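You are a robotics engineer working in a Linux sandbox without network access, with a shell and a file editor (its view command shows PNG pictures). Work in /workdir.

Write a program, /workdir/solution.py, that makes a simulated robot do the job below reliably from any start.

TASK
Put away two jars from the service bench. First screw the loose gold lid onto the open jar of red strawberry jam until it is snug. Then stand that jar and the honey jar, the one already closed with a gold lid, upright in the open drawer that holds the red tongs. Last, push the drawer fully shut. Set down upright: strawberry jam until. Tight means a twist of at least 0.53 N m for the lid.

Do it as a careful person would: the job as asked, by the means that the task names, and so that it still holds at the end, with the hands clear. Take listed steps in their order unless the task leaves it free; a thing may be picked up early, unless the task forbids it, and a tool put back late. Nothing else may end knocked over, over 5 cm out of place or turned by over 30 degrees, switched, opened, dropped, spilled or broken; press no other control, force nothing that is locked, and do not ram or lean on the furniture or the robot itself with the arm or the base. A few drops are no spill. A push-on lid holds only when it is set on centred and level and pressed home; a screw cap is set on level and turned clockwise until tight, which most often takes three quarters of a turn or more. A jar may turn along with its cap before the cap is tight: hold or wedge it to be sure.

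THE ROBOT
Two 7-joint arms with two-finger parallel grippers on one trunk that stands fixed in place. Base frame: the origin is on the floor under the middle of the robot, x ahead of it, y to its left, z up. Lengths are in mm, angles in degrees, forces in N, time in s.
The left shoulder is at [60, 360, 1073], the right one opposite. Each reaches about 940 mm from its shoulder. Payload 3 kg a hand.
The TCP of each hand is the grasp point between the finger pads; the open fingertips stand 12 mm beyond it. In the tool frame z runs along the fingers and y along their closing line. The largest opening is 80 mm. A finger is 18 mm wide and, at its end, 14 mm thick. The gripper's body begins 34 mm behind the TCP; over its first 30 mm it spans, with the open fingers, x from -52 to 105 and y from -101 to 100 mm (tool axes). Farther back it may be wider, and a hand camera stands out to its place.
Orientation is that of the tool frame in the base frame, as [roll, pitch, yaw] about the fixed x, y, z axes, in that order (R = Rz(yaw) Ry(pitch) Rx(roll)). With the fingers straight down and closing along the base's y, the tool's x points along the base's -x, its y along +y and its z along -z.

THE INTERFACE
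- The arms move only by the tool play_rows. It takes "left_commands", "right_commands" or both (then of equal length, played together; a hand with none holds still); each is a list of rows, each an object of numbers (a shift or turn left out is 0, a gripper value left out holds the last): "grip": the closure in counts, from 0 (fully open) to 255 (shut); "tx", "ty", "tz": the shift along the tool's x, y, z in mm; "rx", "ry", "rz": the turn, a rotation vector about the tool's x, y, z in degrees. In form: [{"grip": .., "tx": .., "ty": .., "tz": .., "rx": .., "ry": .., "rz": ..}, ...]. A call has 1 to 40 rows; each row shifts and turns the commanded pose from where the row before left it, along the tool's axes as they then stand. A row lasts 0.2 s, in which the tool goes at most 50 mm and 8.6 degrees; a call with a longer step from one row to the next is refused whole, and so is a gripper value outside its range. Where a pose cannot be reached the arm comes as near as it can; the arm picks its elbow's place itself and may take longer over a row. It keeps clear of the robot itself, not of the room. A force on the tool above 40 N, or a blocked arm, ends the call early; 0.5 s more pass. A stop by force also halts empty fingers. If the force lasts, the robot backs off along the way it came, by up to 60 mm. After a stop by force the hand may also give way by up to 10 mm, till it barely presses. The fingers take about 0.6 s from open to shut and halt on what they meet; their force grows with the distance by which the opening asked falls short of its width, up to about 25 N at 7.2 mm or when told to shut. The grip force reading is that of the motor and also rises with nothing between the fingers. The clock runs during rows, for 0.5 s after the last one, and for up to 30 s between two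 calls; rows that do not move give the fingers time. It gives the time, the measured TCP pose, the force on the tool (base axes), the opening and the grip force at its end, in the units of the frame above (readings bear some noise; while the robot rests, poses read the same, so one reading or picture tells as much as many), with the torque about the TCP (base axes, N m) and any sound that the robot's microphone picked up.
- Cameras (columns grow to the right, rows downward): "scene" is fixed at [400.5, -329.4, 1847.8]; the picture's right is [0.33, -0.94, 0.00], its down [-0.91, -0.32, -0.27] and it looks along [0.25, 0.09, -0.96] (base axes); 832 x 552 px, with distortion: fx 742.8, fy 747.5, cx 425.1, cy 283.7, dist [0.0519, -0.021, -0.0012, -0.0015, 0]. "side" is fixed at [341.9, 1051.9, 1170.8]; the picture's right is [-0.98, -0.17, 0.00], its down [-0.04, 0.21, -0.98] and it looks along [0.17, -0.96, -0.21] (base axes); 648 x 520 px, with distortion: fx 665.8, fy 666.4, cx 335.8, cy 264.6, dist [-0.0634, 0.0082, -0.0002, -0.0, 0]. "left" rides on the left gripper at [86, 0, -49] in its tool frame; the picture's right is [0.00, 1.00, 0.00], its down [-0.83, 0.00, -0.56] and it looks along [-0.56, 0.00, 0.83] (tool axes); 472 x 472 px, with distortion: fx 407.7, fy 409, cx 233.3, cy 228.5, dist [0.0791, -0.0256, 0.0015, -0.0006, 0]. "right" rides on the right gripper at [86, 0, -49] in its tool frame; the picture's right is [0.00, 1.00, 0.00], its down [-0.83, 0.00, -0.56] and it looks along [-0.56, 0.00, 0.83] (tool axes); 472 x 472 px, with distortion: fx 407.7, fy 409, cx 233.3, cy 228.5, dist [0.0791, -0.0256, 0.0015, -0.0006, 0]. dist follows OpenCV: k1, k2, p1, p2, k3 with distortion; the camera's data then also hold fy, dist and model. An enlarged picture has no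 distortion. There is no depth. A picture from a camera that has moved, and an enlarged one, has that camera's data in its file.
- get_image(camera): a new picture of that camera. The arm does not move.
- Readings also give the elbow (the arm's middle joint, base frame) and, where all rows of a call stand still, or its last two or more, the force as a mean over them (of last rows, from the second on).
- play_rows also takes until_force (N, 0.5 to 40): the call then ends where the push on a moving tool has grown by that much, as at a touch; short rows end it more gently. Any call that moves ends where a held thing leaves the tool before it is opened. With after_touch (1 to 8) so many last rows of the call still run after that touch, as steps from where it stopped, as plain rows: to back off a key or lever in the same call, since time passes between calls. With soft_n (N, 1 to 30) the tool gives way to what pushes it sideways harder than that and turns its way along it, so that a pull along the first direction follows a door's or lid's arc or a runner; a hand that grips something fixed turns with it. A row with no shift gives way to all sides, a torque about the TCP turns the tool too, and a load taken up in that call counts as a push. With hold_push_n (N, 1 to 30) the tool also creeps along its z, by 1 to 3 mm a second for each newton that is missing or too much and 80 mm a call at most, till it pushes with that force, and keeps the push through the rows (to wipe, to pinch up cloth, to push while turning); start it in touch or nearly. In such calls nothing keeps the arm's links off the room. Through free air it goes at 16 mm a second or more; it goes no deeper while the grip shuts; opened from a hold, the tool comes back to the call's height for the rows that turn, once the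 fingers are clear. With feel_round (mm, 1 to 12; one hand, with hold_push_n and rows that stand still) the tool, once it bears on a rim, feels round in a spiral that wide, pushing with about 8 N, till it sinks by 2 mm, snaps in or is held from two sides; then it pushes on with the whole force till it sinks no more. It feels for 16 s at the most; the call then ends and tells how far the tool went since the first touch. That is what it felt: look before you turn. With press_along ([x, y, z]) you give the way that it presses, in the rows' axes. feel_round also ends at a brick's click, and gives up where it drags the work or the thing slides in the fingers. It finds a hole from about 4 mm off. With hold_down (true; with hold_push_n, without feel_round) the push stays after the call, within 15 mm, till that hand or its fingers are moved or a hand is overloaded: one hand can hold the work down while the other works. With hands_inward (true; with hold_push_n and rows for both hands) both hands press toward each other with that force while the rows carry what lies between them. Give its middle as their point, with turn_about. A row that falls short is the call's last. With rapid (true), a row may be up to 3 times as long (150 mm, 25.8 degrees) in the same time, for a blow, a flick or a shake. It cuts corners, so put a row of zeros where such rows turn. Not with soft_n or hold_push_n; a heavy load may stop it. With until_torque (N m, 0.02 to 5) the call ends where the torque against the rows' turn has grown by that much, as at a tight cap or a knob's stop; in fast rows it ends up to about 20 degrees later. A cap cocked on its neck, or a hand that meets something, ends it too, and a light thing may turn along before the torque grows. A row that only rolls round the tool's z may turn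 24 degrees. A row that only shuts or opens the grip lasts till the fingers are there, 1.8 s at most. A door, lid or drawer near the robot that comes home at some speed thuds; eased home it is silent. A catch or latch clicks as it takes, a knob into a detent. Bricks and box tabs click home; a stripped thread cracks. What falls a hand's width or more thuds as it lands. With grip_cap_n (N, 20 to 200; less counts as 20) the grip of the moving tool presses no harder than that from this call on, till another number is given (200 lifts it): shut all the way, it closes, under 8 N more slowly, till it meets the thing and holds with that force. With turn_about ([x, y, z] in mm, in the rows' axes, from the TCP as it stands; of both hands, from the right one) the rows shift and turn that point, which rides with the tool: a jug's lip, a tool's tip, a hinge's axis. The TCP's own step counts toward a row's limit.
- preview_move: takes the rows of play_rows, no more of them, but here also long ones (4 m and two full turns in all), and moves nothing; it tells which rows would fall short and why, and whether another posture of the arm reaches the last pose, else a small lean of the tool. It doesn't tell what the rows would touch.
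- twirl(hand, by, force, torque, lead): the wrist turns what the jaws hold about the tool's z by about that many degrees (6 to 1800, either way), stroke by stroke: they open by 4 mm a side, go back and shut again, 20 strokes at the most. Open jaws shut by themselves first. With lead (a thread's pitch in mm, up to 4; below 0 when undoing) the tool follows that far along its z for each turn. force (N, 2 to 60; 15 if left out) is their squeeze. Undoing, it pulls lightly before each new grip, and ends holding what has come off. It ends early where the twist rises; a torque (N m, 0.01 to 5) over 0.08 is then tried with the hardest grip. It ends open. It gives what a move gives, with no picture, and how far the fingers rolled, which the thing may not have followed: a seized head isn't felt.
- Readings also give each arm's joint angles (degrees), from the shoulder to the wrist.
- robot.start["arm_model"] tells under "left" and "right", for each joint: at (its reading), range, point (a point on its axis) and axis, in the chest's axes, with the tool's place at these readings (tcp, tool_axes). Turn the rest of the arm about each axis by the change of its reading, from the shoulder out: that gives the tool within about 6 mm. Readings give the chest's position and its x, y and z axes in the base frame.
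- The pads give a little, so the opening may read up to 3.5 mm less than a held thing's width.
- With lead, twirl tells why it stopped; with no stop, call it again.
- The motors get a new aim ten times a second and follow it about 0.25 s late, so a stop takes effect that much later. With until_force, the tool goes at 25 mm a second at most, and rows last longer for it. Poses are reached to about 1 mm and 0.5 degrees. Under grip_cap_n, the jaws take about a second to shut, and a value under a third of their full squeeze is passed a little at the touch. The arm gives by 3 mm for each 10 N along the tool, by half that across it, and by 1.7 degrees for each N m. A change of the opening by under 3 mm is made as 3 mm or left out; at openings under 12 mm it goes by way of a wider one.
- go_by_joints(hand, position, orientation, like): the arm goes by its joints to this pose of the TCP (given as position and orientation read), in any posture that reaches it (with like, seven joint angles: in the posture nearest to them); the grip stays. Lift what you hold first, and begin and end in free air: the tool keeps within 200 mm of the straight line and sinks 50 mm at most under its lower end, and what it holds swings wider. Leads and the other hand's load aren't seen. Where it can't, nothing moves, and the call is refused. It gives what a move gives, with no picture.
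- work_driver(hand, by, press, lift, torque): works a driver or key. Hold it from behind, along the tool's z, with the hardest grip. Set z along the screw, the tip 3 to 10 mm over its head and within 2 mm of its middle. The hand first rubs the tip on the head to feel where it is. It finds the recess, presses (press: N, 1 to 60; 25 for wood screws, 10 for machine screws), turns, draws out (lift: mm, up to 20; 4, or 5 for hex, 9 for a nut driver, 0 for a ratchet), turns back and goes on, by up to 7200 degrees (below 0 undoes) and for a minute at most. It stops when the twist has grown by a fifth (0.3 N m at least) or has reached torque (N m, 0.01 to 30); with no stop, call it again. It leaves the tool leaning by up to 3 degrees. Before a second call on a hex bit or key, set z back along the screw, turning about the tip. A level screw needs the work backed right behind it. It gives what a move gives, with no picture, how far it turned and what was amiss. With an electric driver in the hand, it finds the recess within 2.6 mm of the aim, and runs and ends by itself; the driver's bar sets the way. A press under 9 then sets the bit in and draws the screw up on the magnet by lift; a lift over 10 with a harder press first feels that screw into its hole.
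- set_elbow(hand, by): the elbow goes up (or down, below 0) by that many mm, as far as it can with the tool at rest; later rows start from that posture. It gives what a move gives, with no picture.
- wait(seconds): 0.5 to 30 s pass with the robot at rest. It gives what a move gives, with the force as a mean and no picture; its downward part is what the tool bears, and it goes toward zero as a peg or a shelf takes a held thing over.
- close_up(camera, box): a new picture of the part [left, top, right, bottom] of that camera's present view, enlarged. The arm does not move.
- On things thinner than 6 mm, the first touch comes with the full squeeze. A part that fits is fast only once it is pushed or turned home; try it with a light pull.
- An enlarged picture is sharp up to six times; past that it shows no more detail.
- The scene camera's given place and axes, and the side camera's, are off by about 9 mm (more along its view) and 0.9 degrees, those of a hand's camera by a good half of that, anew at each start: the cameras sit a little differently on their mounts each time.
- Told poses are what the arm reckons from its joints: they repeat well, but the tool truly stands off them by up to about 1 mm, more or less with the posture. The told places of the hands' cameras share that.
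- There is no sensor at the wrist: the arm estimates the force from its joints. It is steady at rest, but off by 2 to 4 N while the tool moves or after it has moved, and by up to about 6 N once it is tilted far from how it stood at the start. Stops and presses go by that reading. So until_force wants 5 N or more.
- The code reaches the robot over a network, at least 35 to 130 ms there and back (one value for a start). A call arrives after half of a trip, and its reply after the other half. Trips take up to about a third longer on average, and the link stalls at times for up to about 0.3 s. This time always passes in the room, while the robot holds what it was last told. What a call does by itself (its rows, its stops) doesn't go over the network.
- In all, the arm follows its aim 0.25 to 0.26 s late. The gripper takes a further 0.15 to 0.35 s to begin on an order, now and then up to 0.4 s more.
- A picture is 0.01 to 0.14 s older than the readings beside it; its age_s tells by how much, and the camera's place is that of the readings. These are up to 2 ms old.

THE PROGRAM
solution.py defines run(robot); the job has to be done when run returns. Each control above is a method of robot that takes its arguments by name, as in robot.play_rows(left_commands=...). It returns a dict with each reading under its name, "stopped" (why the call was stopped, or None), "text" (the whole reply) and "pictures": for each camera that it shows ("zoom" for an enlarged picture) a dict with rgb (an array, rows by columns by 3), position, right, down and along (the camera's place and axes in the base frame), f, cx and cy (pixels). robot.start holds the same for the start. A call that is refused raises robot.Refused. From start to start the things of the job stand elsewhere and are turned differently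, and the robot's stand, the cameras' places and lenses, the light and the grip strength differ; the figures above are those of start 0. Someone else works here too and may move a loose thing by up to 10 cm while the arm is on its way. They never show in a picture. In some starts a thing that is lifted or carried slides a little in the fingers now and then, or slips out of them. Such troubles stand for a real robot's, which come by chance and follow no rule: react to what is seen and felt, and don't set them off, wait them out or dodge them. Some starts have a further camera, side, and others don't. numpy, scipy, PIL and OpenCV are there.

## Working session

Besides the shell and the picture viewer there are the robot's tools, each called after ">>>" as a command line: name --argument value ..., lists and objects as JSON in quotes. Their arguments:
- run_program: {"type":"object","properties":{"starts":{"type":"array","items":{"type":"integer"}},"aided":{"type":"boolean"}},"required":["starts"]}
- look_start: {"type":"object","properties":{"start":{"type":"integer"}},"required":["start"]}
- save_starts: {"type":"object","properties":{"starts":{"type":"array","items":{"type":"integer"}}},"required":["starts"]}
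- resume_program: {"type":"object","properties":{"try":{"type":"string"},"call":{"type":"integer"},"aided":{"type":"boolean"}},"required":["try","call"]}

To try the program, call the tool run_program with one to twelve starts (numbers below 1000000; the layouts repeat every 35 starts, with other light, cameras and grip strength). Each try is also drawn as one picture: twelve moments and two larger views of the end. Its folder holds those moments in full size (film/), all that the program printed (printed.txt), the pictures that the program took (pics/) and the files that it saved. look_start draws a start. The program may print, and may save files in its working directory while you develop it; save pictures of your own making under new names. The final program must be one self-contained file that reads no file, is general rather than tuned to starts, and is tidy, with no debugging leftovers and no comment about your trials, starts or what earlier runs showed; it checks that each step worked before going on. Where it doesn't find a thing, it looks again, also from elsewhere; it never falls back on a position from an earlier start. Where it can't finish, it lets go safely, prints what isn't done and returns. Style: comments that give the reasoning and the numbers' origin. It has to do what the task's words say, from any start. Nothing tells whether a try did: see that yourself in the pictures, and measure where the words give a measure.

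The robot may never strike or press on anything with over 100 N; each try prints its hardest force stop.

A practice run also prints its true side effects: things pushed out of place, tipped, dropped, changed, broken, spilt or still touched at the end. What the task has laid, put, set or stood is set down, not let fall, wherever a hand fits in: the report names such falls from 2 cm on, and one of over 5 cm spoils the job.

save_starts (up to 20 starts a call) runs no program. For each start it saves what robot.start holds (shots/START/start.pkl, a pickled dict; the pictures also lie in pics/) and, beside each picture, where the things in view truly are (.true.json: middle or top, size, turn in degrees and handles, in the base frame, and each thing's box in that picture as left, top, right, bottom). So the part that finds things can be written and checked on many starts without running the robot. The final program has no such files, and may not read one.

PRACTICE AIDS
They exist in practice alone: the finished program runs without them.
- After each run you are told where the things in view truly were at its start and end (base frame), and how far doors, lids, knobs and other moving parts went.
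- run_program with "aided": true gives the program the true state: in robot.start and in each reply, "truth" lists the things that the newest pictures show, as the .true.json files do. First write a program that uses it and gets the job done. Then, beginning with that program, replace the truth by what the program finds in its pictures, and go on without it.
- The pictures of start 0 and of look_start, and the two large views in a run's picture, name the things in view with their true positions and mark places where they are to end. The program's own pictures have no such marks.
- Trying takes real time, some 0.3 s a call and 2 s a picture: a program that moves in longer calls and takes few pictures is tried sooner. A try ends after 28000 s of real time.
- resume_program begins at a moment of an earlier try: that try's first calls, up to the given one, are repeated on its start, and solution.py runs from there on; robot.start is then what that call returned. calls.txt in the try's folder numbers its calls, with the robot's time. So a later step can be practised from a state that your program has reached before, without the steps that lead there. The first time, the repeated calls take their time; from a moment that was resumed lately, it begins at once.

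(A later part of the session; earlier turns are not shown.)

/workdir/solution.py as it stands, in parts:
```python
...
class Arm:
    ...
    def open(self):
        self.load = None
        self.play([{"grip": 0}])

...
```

>>> run_program --starts '[1072,1073,1074,1075,1076,1077,1078,1079,1080,1081,1082,1083]'

```text
start 1072: the program ran to its end; ended at 279 s after 136 calls; force stops 0; side effects: none; picture: runs/048_start1072/film.png
truly, at the start (base frame, mm): strawberry jam jar middle [935.0, -559.0, 951.0], turned 108.0 degrees; second left service bench drawer inside top [901.0, -173.0, 610.0], turned -90.0 degrees; honey jar middle [911.0, -310.0, 948.0], turned -73.0 degrees; second left service bench drawer middle [829.0, -173.0, 626.0], slid to 240.0 (shut 0.0, open 655.0)
truly, at the end (base frame, mm): strawberry jam jar middle [869.0, -231.0, 661.0], turned -160.0 degrees; honey jar middle [872.0, -110.0, 658.0], turned -76.0 degrees; second left service bench drawer middle [1069.0, -173.0, 626.0], slid to -0.0 (shut 0.0, open 655.0)
truly, parts that move: second left service bench drawer slides from 0 (shut) to 655 (open) mm: 240 at the start, -0 to 240 on the way, -0 at the end; sandwich press switch turns from -7 (shut) to 7 (open) degrees: -7 at the start, -7 to -7 on the way, -7 at the end; sandwich press lid turns from 0 (shut) to 100 (open) degrees: -0 at the start, -0 to -0 on the way, -0 at the end; top left service bench drawer slides from 0 (shut) to 655 (open) mm: 0 at the start, 0 to 0 on the way, 0 at the end; toaster browning dial turns from 0 (shut) to 250 (open) degrees: 100 at the start, 100 to 100 on the way, 100 at the end; toaster cancel button slides from 0 (shut) to 2 (open) mm: -0 at the start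, -0 to -0 on the way, -0 at the end; toaster lever slides from 0 (shut) to 76 (open) mm: -0 at the start, -0 to -0 on the way, -0 at the end; third left service bench drawer slides from 0 (shut) to 655 (open) mm: 0 at the start, 0 to 0 on the way, 0 at the end
The lid is tight: it took a twist of 0.82 N m.

start 1073: the program ran to its end; ended at 249 s after 110 calls; force stops 0; side effects: none; picture: runs/048_start1073/film.png
truly, at the start (base frame, mm): strawberry jam jar middle [897.0, -216.0, 951.0], turned -70.0 degrees; second left service bench drawer inside top [751.0, 77.0, 610.0], turned -90.0 degrees; honey jar middle [621.0, 247.0, 948.0], turned 21.0 degrees; second left service bench drawer middle [679.0, 77.0, 626.0], slid to 240.0 (shut 0.0, open 655.0); lid middle [621.0, 247.0, 992.0], turned 21.0 degrees; lid middle [680.0, -107.0, 907.0], turned -90.0 degrees
truly, at the end (base frame, mm): strawberry jam jar middle [711.0, 14.0, 661.0], turned -15.0 degrees; honey jar middle [718.0, 215.0, 658.0], turned 32.0 degrees; second left service bench drawer middle [919.0, 77.0, 626.0], slid to -0.0 (shut 0.0, open 655.0)
truly, parts that move: second left service bench drawer slides from 0 (shut) to 655 (open) mm: 240 at the start, -0 to 240 on the way, -0 at the end; sandwich press switch turns from -7 (shut) to 7 (open) degrees: -7 at the start, -7 to -7 on the way, -7 at the end; sandwich press lid turns from 0 (shut) to 100 (open) degrees: -0 at the start, -0 to -0 on the way, -0 at the end; toaster browning dial turns from 0 (shut) to 250 (open) degrees: 100 at the start, 100 to 100 on the way, 100 at the end; top left service bench drawer slides from 0 (shut) to 655 (open) mm: 0 at the start, 0 to 0 on the way, 0 at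 the end; toaster cancel button slides from 0 (shut) to 2 (open) mm: -0 at the start, -0 to -0 on the way, -0 at the end; left service bench cupboard door turns from 0 (shut) to 94 (open) degrees: 0 at the start, 0 to 0 on the way, 0 at the end; third left service bench drawer slides from 0 (shut) to 655 (open) mm: 0 at the start, 0 to 0 on the way, 0 at the end
The lid is tight: it took a twist of 0.84 N m.

start 1074: the program ran to its end; ended at 302 s after 144 calls; force stops 0; side effects: none; picture: runs/048_start1074/film.png
truly, at the start (base frame, mm): strawberry jam jar middle [893.0, 36.0, 951.0], turned -32.0 degrees; second left service bench drawer inside top [751.0, 77.0, 610.0], turned -90.0 degrees; honey jar middle [800.0, 156.0, 948.0], turned 125.0 degrees; second left service bench drawer middle [679.0, 77.0, 626.0], slid to 240.0 (shut 0.0, open 655.0); lid middle [800.0, 156.0, 992.0], turned 125.0 degrees; lid middle [680.0, 67.0, 907.0], turned -90.0 degrees
truly, at the end (base frame, mm): strawberry jam jar middle [718.0, 18.0, 661.0], turned -9.0 degrees; honey jar middle [718.0, 219.0, 658.0], turned 140.0 degrees; second left service bench drawer middle [919.0, 77.0, 626.0], slid to -0.0 (shut 0.0, open 655.0)
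truly, parts that move: second left service bench drawer slides from 0 (shut) to 655 (open) mm: 240 at the start, 0 to 240 on the way, -0 at the end; toaster browning dial turns from 0 (shut) to 250 (open) degrees: 100 at the start, 100 to 100 on the way, 100 at the end; toaster cancel button slides from 0 (shut) to 2 (open) mm: -0 at the start, -0 to -0 on the way, -0 at the end; toaster lever slides from 0 (shut) to 76 (open) mm: -0 at the start, -0 to -0 on the way, -0 at the end; sandwich press lid turns from 0 (shut) to 100 (open) degrees: -0 at the start, -0 to -0 on the way, -0 at the end; top left service bench drawer slides from 0 (shut) to 655 (open) mm: 0 at the start, 0 to 0 on the way, 0 at the end; sandwich press switch turns from -7 (shut) to 7 (open) degrees: -7 at the start, -7 to -7 on the way, -7 at the end; left service bench cupboard door turns from 0 (shut) to 94 (open) degrees: 0 at the start, 0 to 0 on the way, 0 at the end
Trying again: the jam jar slipped out of the left hand.
The lid is tight: it took a twist of 0.99 N m.

start 1075: the program ran to its end; ended at 299 s after 134 calls; force stops 0; side effects: none; picture: runs/048_start1075/film.png
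truly, at the start (base frame, mm): strawberry jam jar middle [985.0, -280.0, 951.0], turned 16.0 degrees; second left service bench drawer inside top [851.0, -23.0, 610.0], turned -90.0 degrees; honey jar middle [800.0, 11.0, 948.0], turned 77.0 degrees; second left service bench drawer middle [779.0, -23.0, 626.0], slid to 240.0 (shut 0.0, open 655.0); lid middle [800.0, 11.0, 992.0], turned 77.0 degrees; lid middle [780.0, -98.0, 907.0], turned -90.0 degrees
truly, at the end (base frame, mm): strawberry jam jar middle [819.0, -77.0, 661.0], turned 82.0 degrees; honey jar middle [820.0, 115.0, 658.0], turned 105.0 degrees; second left service bench drawer middle [1019.0, -23.0, 626.0], slid to -0.0 (shut 0.0, open 655.0)
truly, parts that move: second left service bench drawer slides from 0 (shut) to 655 (open) mm: 240 at the start, -0 to 240 on the way, -0 at the end; sandwich press switch turns from -7 (shut) to 7 (open) degrees: -7 at the start, -7 to -7 on the way, -7 at the end; sandwich press lid turns from 0 (shut) to 100 (open) degrees: -0 at the start, -0 to -0 on the way, -0 at the end; toaster browning dial turns from 0 (shut) to 250 (open) degrees: 100 at the start, 100 to 100 on the way, 100 at the end; top left service bench drawer slides from 0 (shut) to 655 (open) mm: 0 at the start, 0 to 0 on the way, 0 at the end; toaster cancel button slides from 0 (shut) to 2 (open) mm: -0 at the start, -0 to -0 on the way, -0 at the end; toaster lever slides from 0 (shut) to 76 (open) mm: -0 at the start, -0 to -0 on the way, -0 at the end; left service bench cupboard door turns from 0 (shut) to 94 (open) degrees: 0 at the start, 0 to 0 on the way, 0 at the end
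The lid is tight: it took a twist of 0.93 N m.

start 1076: the program ran to its end; ended at 239 s after 113 calls; force stops 0; side effects: none; picture: runs/048_start1076/film.png
truly, at the start (base frame, mm): strawberry jam jar middle [883.0, -132.0, 951.0], turned 164.0 degrees; second left service bench drawer inside top [851.0, -23.0, 610.0], turned -90.0 degrees; honey jar middle [749.0, 130.0, 948.0], turned 119.0 degrees; second left service bench drawer middle [779.0, -23.0, 626.0], slid to 240.0 (shut 0.0, open 655.0); lid middle [749.0, 130.0, 992.0], turned 119.0 degrees; lid middle [735.0, -160.0, 907.0], turned -90.0 degrees
truly, at the end (base frame, mm): strawberry jam jar middle [809.0, -80.0, 661.0], turned -139.0 degrees; honey jar middle [814.0, 122.0, 658.0], turned 137.0 degrees; second left service bench drawer middle [1019.0, -23.0, 626.0], slid to -0.0 (shut 0.0, open 655.0)
truly, parts that move: second left service bench drawer slides from 0 (shut) to 655 (open) mm: 240 at the start, -0 to 240 on the way, -0 at the end; toaster browning dial turns from 0 (shut) to 250 (open) degrees: 100 at the start, 100 to 100 on the way, 100 at the end; sandwich press switch turns from -7 (shut) to 7 (open) degrees: -7 at the start, -7 to -7 on the way, -7 at the end; sandwich press lid turns from 0 (shut) to 100 (open) degrees: -0 at the start, -0 to -0 on the way, -0 at the end; top left service bench drawer slides from 0 (shut) to 655 (open) mm: 0 at the start, 0 to 0 on the way, 0 at the end; toaster cancel button slides from 0 (shut) to 2 (open) mm: -0 at the start, -0 to -0 on the way, -0 at the end; toaster lever slides from 0 (shut) to 76 (open) mm: -0 at the start, -0 to -0 on the way, -0 at the end; left service bench cupboard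 door turns from 0 (shut) to 94 (open) degrees: 0 at the start, 0 to 0 on the way, 0 at the end
The lid is tight: it took a twist of 0.81 N m.

start 1077: the program ran to its end; ended at 233 s after 103 calls; force stops 0; side effects: none; picture: runs/048_start1077/film.png
truly, at the start (base frame, mm): strawberry jam jar middle [737.0, -128.0, 951.0], turned 147.0 degrees; second left service bench drawer inside top [751.0, -23.0, 610.0], turned -90.0 degrees; honey jar middle [642.0, 115.0, 948.0], turned 51.0 degrees; second left service bench drawer middle [679.0, -23.0, 626.0], slid to 240.0 (shut 0.0, open 655.0); lid middle [642.0, 115.0, 992.0], turned 51.0 degrees; lid middle [680.0, -232.0, 907.0], turned -90.0 degrees; toast rack middle [915.0, -2.0, 960.0], turned -90.0 degrees
truly, at the end (base frame, mm): strawberry jam jar middle [723.0, -92.0, 661.0], turned -165.0 degrees; honey jar middle [721.0, 114.0, 658.0], turned 74.0 degrees; second left service bench drawer middle [919.0, -23.0, 626.0], slid to -0.0 (shut 0.0, open 655.0)
truly, parts that move: second left service bench drawer slides from 0 (shut) to 655 (open) mm: 240 at the start, -0 to 240 on the way, -0 at the end; sandwich press switch turns from -7 (shut) to 7 (open) degrees: -7 at the start, -7 to -7 on the way, -7 at the end; top left service bench drawer slides from 0 (shut) to 655 (open) mm: 0 at the start, 0 to 0 on the way, 0 at the end; sandwich press lid turns from 0 (shut) to 100 (open) degrees: -0 at the start, -0 to -0 on the way, -0 at the end; toaster browning dial turns from 0 (shut) to 250 (open) degrees: 100 at the start, 100 to 100 on the way, 100 at the end; toaster cancel button slides from 0 (shut) to 2 (open) mm: -0 at the start, -0 to -0 on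 the way, -0 at the end; toaster lever slides from 0 (shut) to 76 (open) mm: -0 at the start, -0 to -0 on the way, -0 at the end; third left service bench drawer slides from 0 (shut) to 655 (open) mm: 0 at the start, 0 to 0 on the way, 0 at the end
The lid is tight: it took a twist of 0.86 N m.

start 1078: the program ran to its end; ended at 349 s after 174 calls; force stops 0; side effects: none; picture: runs/048_start1078/film.png
truly, at the start (base frame, mm): strawberry jam jar middle [786.0, -102.0, 951.0], turned 170.0 degrees; honey jar middle [766.0, 299.0, 948.0], turned 174.0 degrees; second left service bench drawer middle [679.0, 77.0, 626.0], slid to 240.0 (shut 0.0, open 655.0); lid middle [766.0, 299.0, 992.0], turned 174.0 degrees; lid middle [680.0, 40.0, 907.0], turned -90.0 degrees; toast rack middle [915.0, 270.0, 960.0], turned -90.0 degrees
truly, at the end (base frame, mm): strawberry jam jar middle [714.0, 8.0, 661.0], turned -144.0 degrees; honey jar middle [716.0, 217.0, 658.0], turned 180.0 degrees; second left service bench drawer middle [919.0, 77.0, 626.0], slid to -0.0 (shut 0.0, open 655.0)
truly, parts that move: second left service bench drawer slides from 0 (shut) to 655 (open) mm: 240 at the start, -0 to 240 on the way, -0 at the end; sandwich press switch turns from -7 (shut) to 7 (open) degrees: -7 at the start, -7 to -7 on the way, -7 at the end; sandwich press lid turns from 0 (shut) to 100 (open) degrees: -0 at the start, -0 to -0 on the way, -0 at the end; toaster browning dial turns from 0 (shut) to 250 (open) degrees: 100 at the start, 100 to 100 on the way, 100 at the end; top left service bench drawer slides from 0 (shut) to 655 (open) mm: 0 at the start, 0 to 0 on the way, 0 at the end; toaster cancel button slides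 from 0 (shut) to 2 (open) mm: -0 at the start, -0 to -0 on the way, -0 at the end; toaster lever slides from 0 (shut) to 76 (open) mm: -0 at the start, -0 to -0 on the way, -0 at the end; left service bench cupboard door turns from 0 (shut) to 94 (open) degrees: 0 at the start, 0 to 0 on the way, 0 at the end
Trying again: the lid slipped out of the right hand.
Trying again: the lid slipped out of the right hand.
The lid is tight: it took a twist of 0.77 N m.

start 1079: the program ran to its end; ended at 264 s after 113 calls; force stops 0; side effects: none; picture: runs/048_start1079/film.png
truly, at the start (base frame, mm): strawberry jam jar middle [840.0, -171.0, 951.0], turned 177.0 degrees; second left service bench drawer inside top [751.0, 77.0, 610.0], turned -90.0 degrees; honey jar middle [704.0, 158.0, 948.0], turned -6.0 degrees; second left service bench drawer middle [679.0, 77.0, 626.0], slid to 240.0 (shut 0.0, open 655.0); lid middle [704.0, 158.0, 992.0], turned -6.0 degrees; lid middle [680.0, -101.0, 907.0], turned -90.0 degrees
truly, at the end (base frame, mm): strawberry jam jar middle [717.0, 14.0, 661.0], turned -132.0 degrees; honey jar middle [720.0, 216.0, 658.0], turned 11.0 degrees; second left service bench drawer middle [919.0, 77.0, 626.0], slid to -0.0 (shut 0.0, open 655.0)
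truly, parts that move: second left service bench drawer slides from 0 (shut) to 655 (open) mm: 240 at the start, -0 to 240 on the way, -0 at the end; sandwich press switch turns from -7 (shut) to 7 (open) degrees: -7 at the start, -7 to -7 on the way, -7 at the end; sandwich press lid turns from 0 (shut) to 100 (open) degrees: -0 at the start, -0 to -0 on the way, -0 at the end; toaster browning dial turns from 0 (shut) to 250 (open) degrees: 100 at the start, 100 to 100 on the way, 100 at the end; top left service bench drawer slides from 0 (shut) to 655 (open) mm: 0 at the start, 0 to 0 on the way, 0 at the end; toaster cancel button slides from 0 (shut) to 2 (open) mm: -0 at the start, -0 to -0 on the way, -0 at the end; toaster lever slides from 0 (shut) to 76 (open) mm: -0 at the start, -0 to -0 on the way, -0 at the end; left service bench cupboard door turns from 0 (shut) to 94 (open) degrees: 0 at the start, 0 to 0 on the way, 0 at the end
The lid is tight: it took a twist of 0.81 N m.

start 1080: the program ran to its end; ended at 252 s after 113 calls; force stops 0; side effects: none; picture: runs/048_start1080/film.png
truly, at the start (base frame, mm): strawberry jam jar middle [816.0, 10.0, 951.0], turned 72.0 degrees; second left service bench drawer inside top [618.0, 374.0, 610.0], turned -45.0 degrees; honey jar middle [519.0, 526.0, 948.0], turned 40.0 degrees; second left service bench drawer middle [567.0, 323.0, 626.0], slid to 240.0 (shut 0.0, open 655.0); lid middle [519.0, 526.0, 992.0], turned 40.0 degrees; lid middle [639.0, 252.0, 907.0], turned -45.0 degrees; toast rack middle [643.0, 581.0, 960.0], turned -45.0 degrees
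truly, at the end (base frame, mm): strawberry jam jar middle [497.0, 445.0, 661.0], turned -57.0 degrees; honey jar middle [581.0, 362.0, 658.0], turned 65.0 degrees; second left service bench drawer middle [737.0, 492.0, 626.0], slid to -0.0 (shut 0.0, open 655.0)
truly, parts that move: second left service bench drawer slides from 0 (shut) to 655 (open) mm: 240 at the start, 0 to 240 on the way, -0 at the end; sandwich press switch turns from -7 (shut) to 7 (open) degrees: -7 at the start, -7 to -7 on the way, -7 at the end; top left service bench drawer slides from 0 (shut) to 655 (open) mm: 0 at the start, 0 to 0 on the way, 0 at the end; toaster browning dial turns from 0 (shut) to 250 (open) degrees: 100 at the start, 100 to 100 on the way, 100 at the end; toaster cancel button slides from 0 (shut) to 2 (open) mm: -0 at the start, -0 to -0 on the way, -0 at the end; toaster lever slides from 0 (shut) to 76 (open) mm: -0 at the start, -0 to -0 on the way, -0 at the end; left service bench cupboard door turns from 0 (shut) to 94 (open) degrees: 0 at the start, 0 to 0 on the way, 0 at the end; third left service bench drawer slides from 0 (shut) to 655 (open) mm: 0 at the start, 0 to 0 on the way, 0 at the end
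The lid is tight: it took a twist of 0.83 N m.

start 1081: the program ran to its end; ended at 275 s after 126 calls; force stops 0; side effects: none; picture: runs/048_start1081/film.png
truly, at the start (base frame, mm): strawberry jam jar middle [921.0, -239.0, 951.0], turned -175.0 degrees; honey jar middle [819.0, 213.0, 948.0], turned 75.0 degrees; second left service bench drawer middle [729.0, 27.0, 626.0], slid to 240.0 (shut 0.0, open 655.0); lid middle [819.0, 213.0, 992.0], turned 75.0 degrees
truly, at the end (base frame, mm): strawberry jam jar middle [765.0, -36.0, 661.0], turned -116.0 degrees; honey jar middle [765.0, 164.0, 658.0], turned 85.0 degrees; second left service bench drawer middle [969.0, 27.0, 626.0], slid to -0.0 (shut 0.0, open 655.0)
truly, parts that move: second left service bench drawer slides from 0 (shut) to 655 (open) mm: 240 at the start, -0 to 240 on the way, -0 at the end; sandwich press switch turns from -7 (shut) to 7 (open) degrees: -7 at the start, -7 to -7 on the way, -7 at the end; sandwich press lid turns from 0 (shut) to 100 (open) degrees: -0 at the start, -0 to -0 on the way, -0 at the end; toaster browning dial turns from 0 (shut) to 250 (open) degrees: 100 at the start, 100 to 100 on the way, 100 at the end; top left service bench drawer slides from 0 (shut) to 655 (open) mm: 0 at the start, 0 to 0 on the way, 0 at the end; toaster cancel button slides from 0 (shut) to 2 (open) mm: -0 at the start, -0 to -0 on the way, -0 at the end; toaster lever slides from 0 (shut) to 76 (open) mm: -0 at the start, -0 to -0 on the way, -0 at the end; third left service bench drawer slides from 0 (shut) to 655 (open) mm: 0 at the start, 0 to 0 on the way, 0 at the end
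The lid is tight: it took a twist of 0.86 N m.

start 1082: the program ran to its end; ended at 219 s after 104 calls; force stops 0; side effects: none; picture: runs/048_start1082/film.png
truly, at the start (base frame, mm): strawberry jam jar middle [711.0, -241.0, 951.0], turned 45.0 degrees; second left service bench drawer inside top [801.0, 27.0, 610.0], turned -90.0 degrees; honey jar middle [700.0, 65.0, 948.0], turned 109.0 degrees; second left service bench drawer middle [729.0, 27.0, 626.0], slid to 240.0 (shut 0.0, open 655.0); lid middle [700.0, 65.0, 992.0], turned 109.0 degrees; lid middle [730.0, -66.0, 907.0], turned -90.0 degrees
truly, at the end (base frame, mm): strawberry jam jar middle [766.0, -41.0, 661.0], turned 107.0 degrees; honey jar middle [768.0, 162.0, 658.0], turned 134.0 degrees; second left service bench drawer middle [969.0, 27.0, 626.0], slid to -0.0 (shut 0.0, open 655.0)
truly, parts that move: second left service bench drawer slides from 0 (shut) to 655 (open) mm: 240 at the start, -0 to 240 on the way, -0 at the end; top left service bench drawer slides from 0 (shut) to 655 (open) mm: 0 at the start, 0 to 0 on the way, 0 at the end; toaster browning dial turns from 0 (shut) to 250 (open) degrees: 100 at the start, 100 to 100 on the way, 100 at the end; toaster cancel button slides from 0 (shut) to 2 (open) mm: -0 at the start, -0 to -0 on the way, -0 at the end; sandwich press switch turns from -7 (shut) to 7 (open) degrees: -7 at the start, -7 to -7 on the way, -7 at the end; sandwich press lid turns from 0 (shut) to 100 (open) degrees: -0 at the start, -0 to -0 on the way, -0 at the end; third left service bench drawer slides from 0 (shut) to 655 (open) mm: 0 at the start, 0 to 0 on the way, 0 at the end
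The lid is tight: it took a twist of 0.86 N m.

start 1083: the program ran to its end; ended at 245 s after 110 calls; force stops 0; side effects: none; picture: runs/048_start1083/film.png
truly, at the start (base frame, mm): strawberry jam jar middle [824.0, -284.0, 951.0], turned 147.0 degrees; second left service bench drawer inside top [801.0, 77.0, 610.0], turned -90.0 degrees; honey jar middle [743.0, 299.0, 948.0], turned -80.0 degrees; second left service bench drawer middle [729.0, 77.0, 626.0], slid to 240.0 (shut 0.0, open 655.0); lid middle [743.0, 299.0, 992.0], turned -80.0 degrees; lid middle [730.0, 43.0, 907.0], turned -90.0 degrees
truly, at the end (base frame, mm): strawberry jam jar middle [763.0, 16.0, 661.0], turned -155.0 degrees; honey jar middle [765.0, 216.0, 658.0], turned -75.0 degrees; second left service bench drawer middle [969.0, 77.0, 626.0], slid to -0.0 (shut 0.0, open 655.0)
truly, parts that move: second left service bench drawer slides from 0 (shut) to 655 (open) mm: 240 at the start, -0 to 240 on the way, -0 at the end; toaster browning dial turns from 0 (shut) to 250 (open) degrees: 100 at the start, 100 to 100 on the way, 100 at the end; top left service bench drawer slides from 0 (shut) to 655 (open) mm: 0 at the start, 0 to 0 on the way, 0 at the end; toaster cancel button slides from 0 (shut) to 2 (open) mm: -0 at the start, -0 to -0 on the way, -0 at the end; sandwich press switch turns from -7 (shut) to 7 (open) degrees: -7 at the start, -7 to -7 on the way, -7 at the end; sandwich press lid turns from 0 (shut) to 100 (open) degrees: -0 at the start, -0 to -0 on the way, -0 at the end; left service bench cupboard door turns from 0 (shut) to 94 (open) degrees: 0 at the start, 0 to 0 on the way, 0 at the end; third left service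 bench drawer slides from 0 (shut) to 655 (open) mm: 0 at the start, 0 to 0 on the way, 0 at the end
The lid is tight: it took a twist of 0.84 N m.
```

View /workdir/runs/048_start1074/film.png

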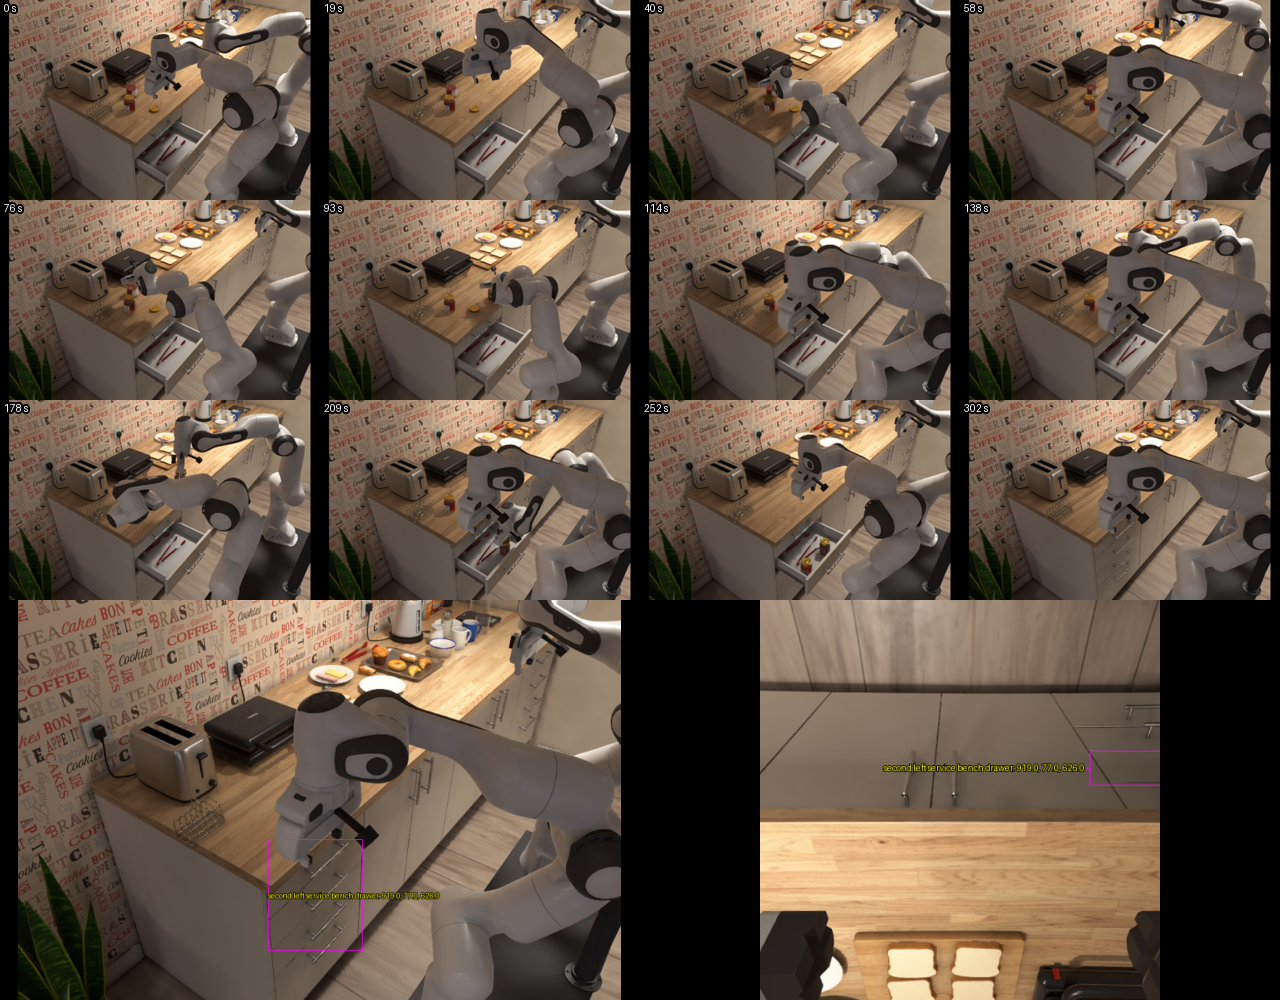

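View /workdir/runs/048_start1078/film.png

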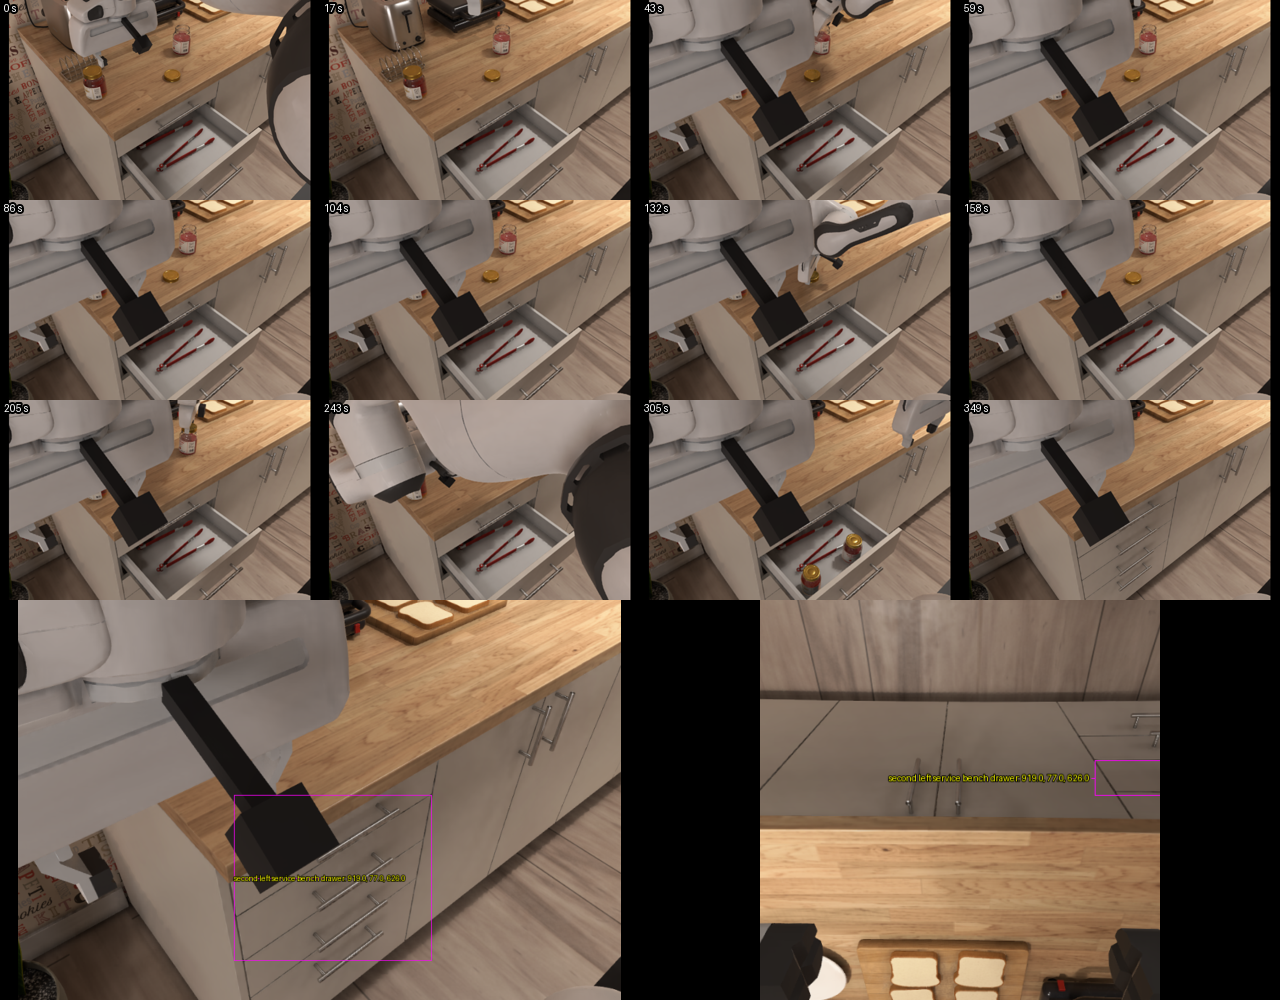

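```bash
cd /workdir/runs && ls 048_start1074 048_start1074/pics | head -80; cut -c1-170 048_start1074/calls.txt | sed -n 20,50p
```

```text
048_start1074:
calls.txt
film
film.png
pics
printed.txt
solution.py

048_start1074/pics:
000_left.json
000_left.png
000_right.json
000_right.png
000_scene.json
000_scene.png
000_side.json
000_side.png
006_right.json
006_right.png
008_right.json
008_right.png
010_right.json
010_right.png
014_left.json
014_left.png
016_left.json
016_left.png
019_left.json
019_left.png
024_left.json
024_left.png
031_left.json
031_left.png
043_right.json
043_right.png
045_right.json
045_right.png
048_right.json
048_right.png
052_left.json
052_left.png
054_left.json
054_left.png
056_left.json
056_left.png
063_left.json
063_left.png
083_right.json
083_right.png
086_right.json
086_right.png
098_right.json
098_right.png
101_right.json
101_right.png
103_right.json
103_right.png
139_right.json
139_right.png
146_left.json
146_left.png
157_left.json
157_left.png
20 24.4 s get_image
21 25.4 s play_rows
22 27.9 s go_by_joints
23 32.8 s go_by_joints
24 34.5 s play_rows
25 35.3 s play_rows
26 35.4 s get_image
27 36.3 s play_rows
28 40.3 s play_rows
29 42.2 s play_rows
30 44.4 s play_rows
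31 45.9 s play_rows
32 47.9 s play_rows
33 52.0 s go_by_joints
34 54.8 s go_by_joints
35 54.9 s get_image
36 56.4 s go_by_joints
37 56.5 s get_image
38 58.1 s go_by_joints
39 58.1 s get_image
40 60.5 s go_by_joints
41 63.2 s go_by_joints
42 63.3 s get_image
43 65.0 s go_by_joints
44 65.1 s get_image
45 66.7 s go_by_joints
46 66.7 s get_image
47 69.1 s go_by_joints
48 73.8 s go_by_joints
49 75.5 s play_rows
50 76.3 s play_rows
```

```bash
cd /workdir && python3 - <<'E'
import glob
from PIL import Image, ImageDraw
runs=sorted(glob.glob('runs/048_start*'))
S=400
sheet=Image.new('RGB',(4*S,3*S))
for i,r in enumerate(runs):
    f=sorted(glob.glob(r+'/film/*'))
    p=sorted(glob.glob(r+'/pics/*.png'))
    # the jam jar in the drawer: the picture before the honey's looks
    im=Image.open(f[10]).convert('RGB'); im.thumbnail((S,S))
    sheet.paste(im,((i%4)*S,(i//4)*S))
    h=S-im.size[1]
    for k,q in enumerate(p[-3:]):
        sheet.paste(Image.open(q).convert('RGB').resize((h,h)),((i%4)*S+k*h,(i//4)*S+im.size[1]))
    ImageDraw.Draw(sheet).text(((i%4)*S+4,(i//4)*S+4),r[-4:],fill='yellow')
sheet.save('dev/check048.png')
E
cmp solution.py dev/final_046.py && echo SAME
```

```text
SAME
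```

View /workdir/dev/check048.png

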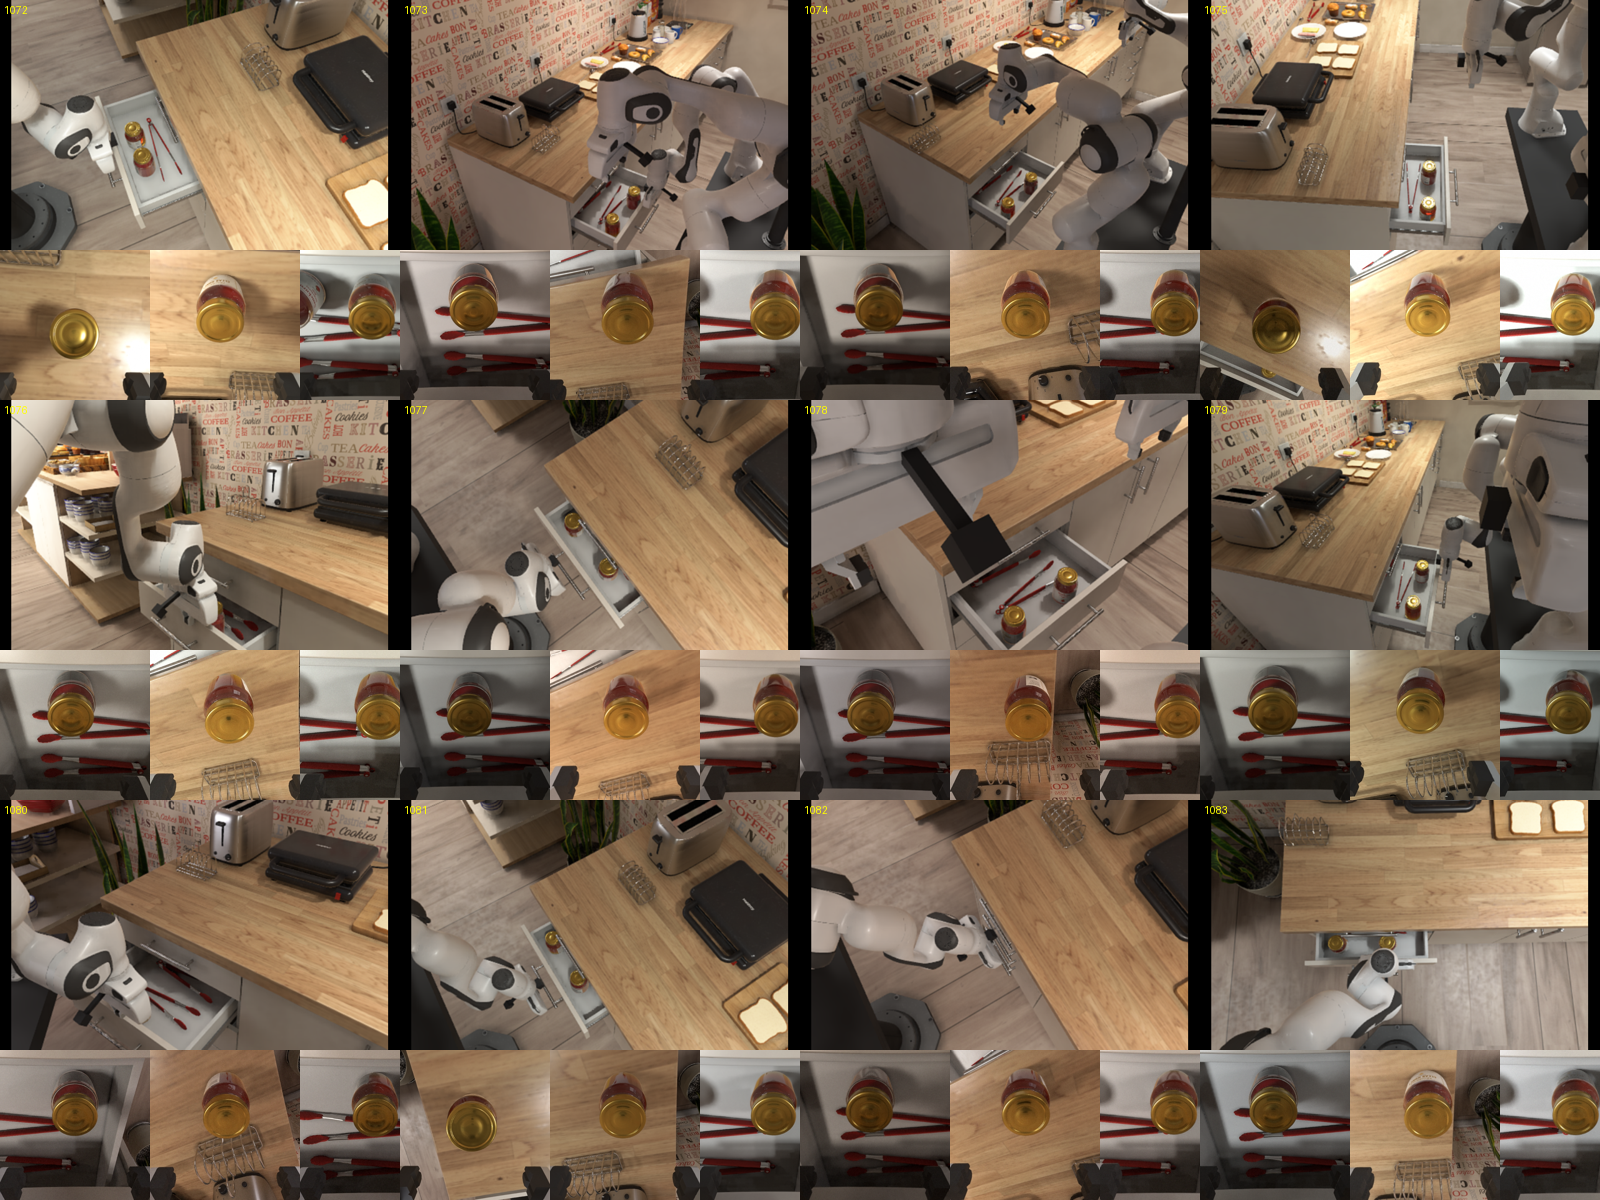

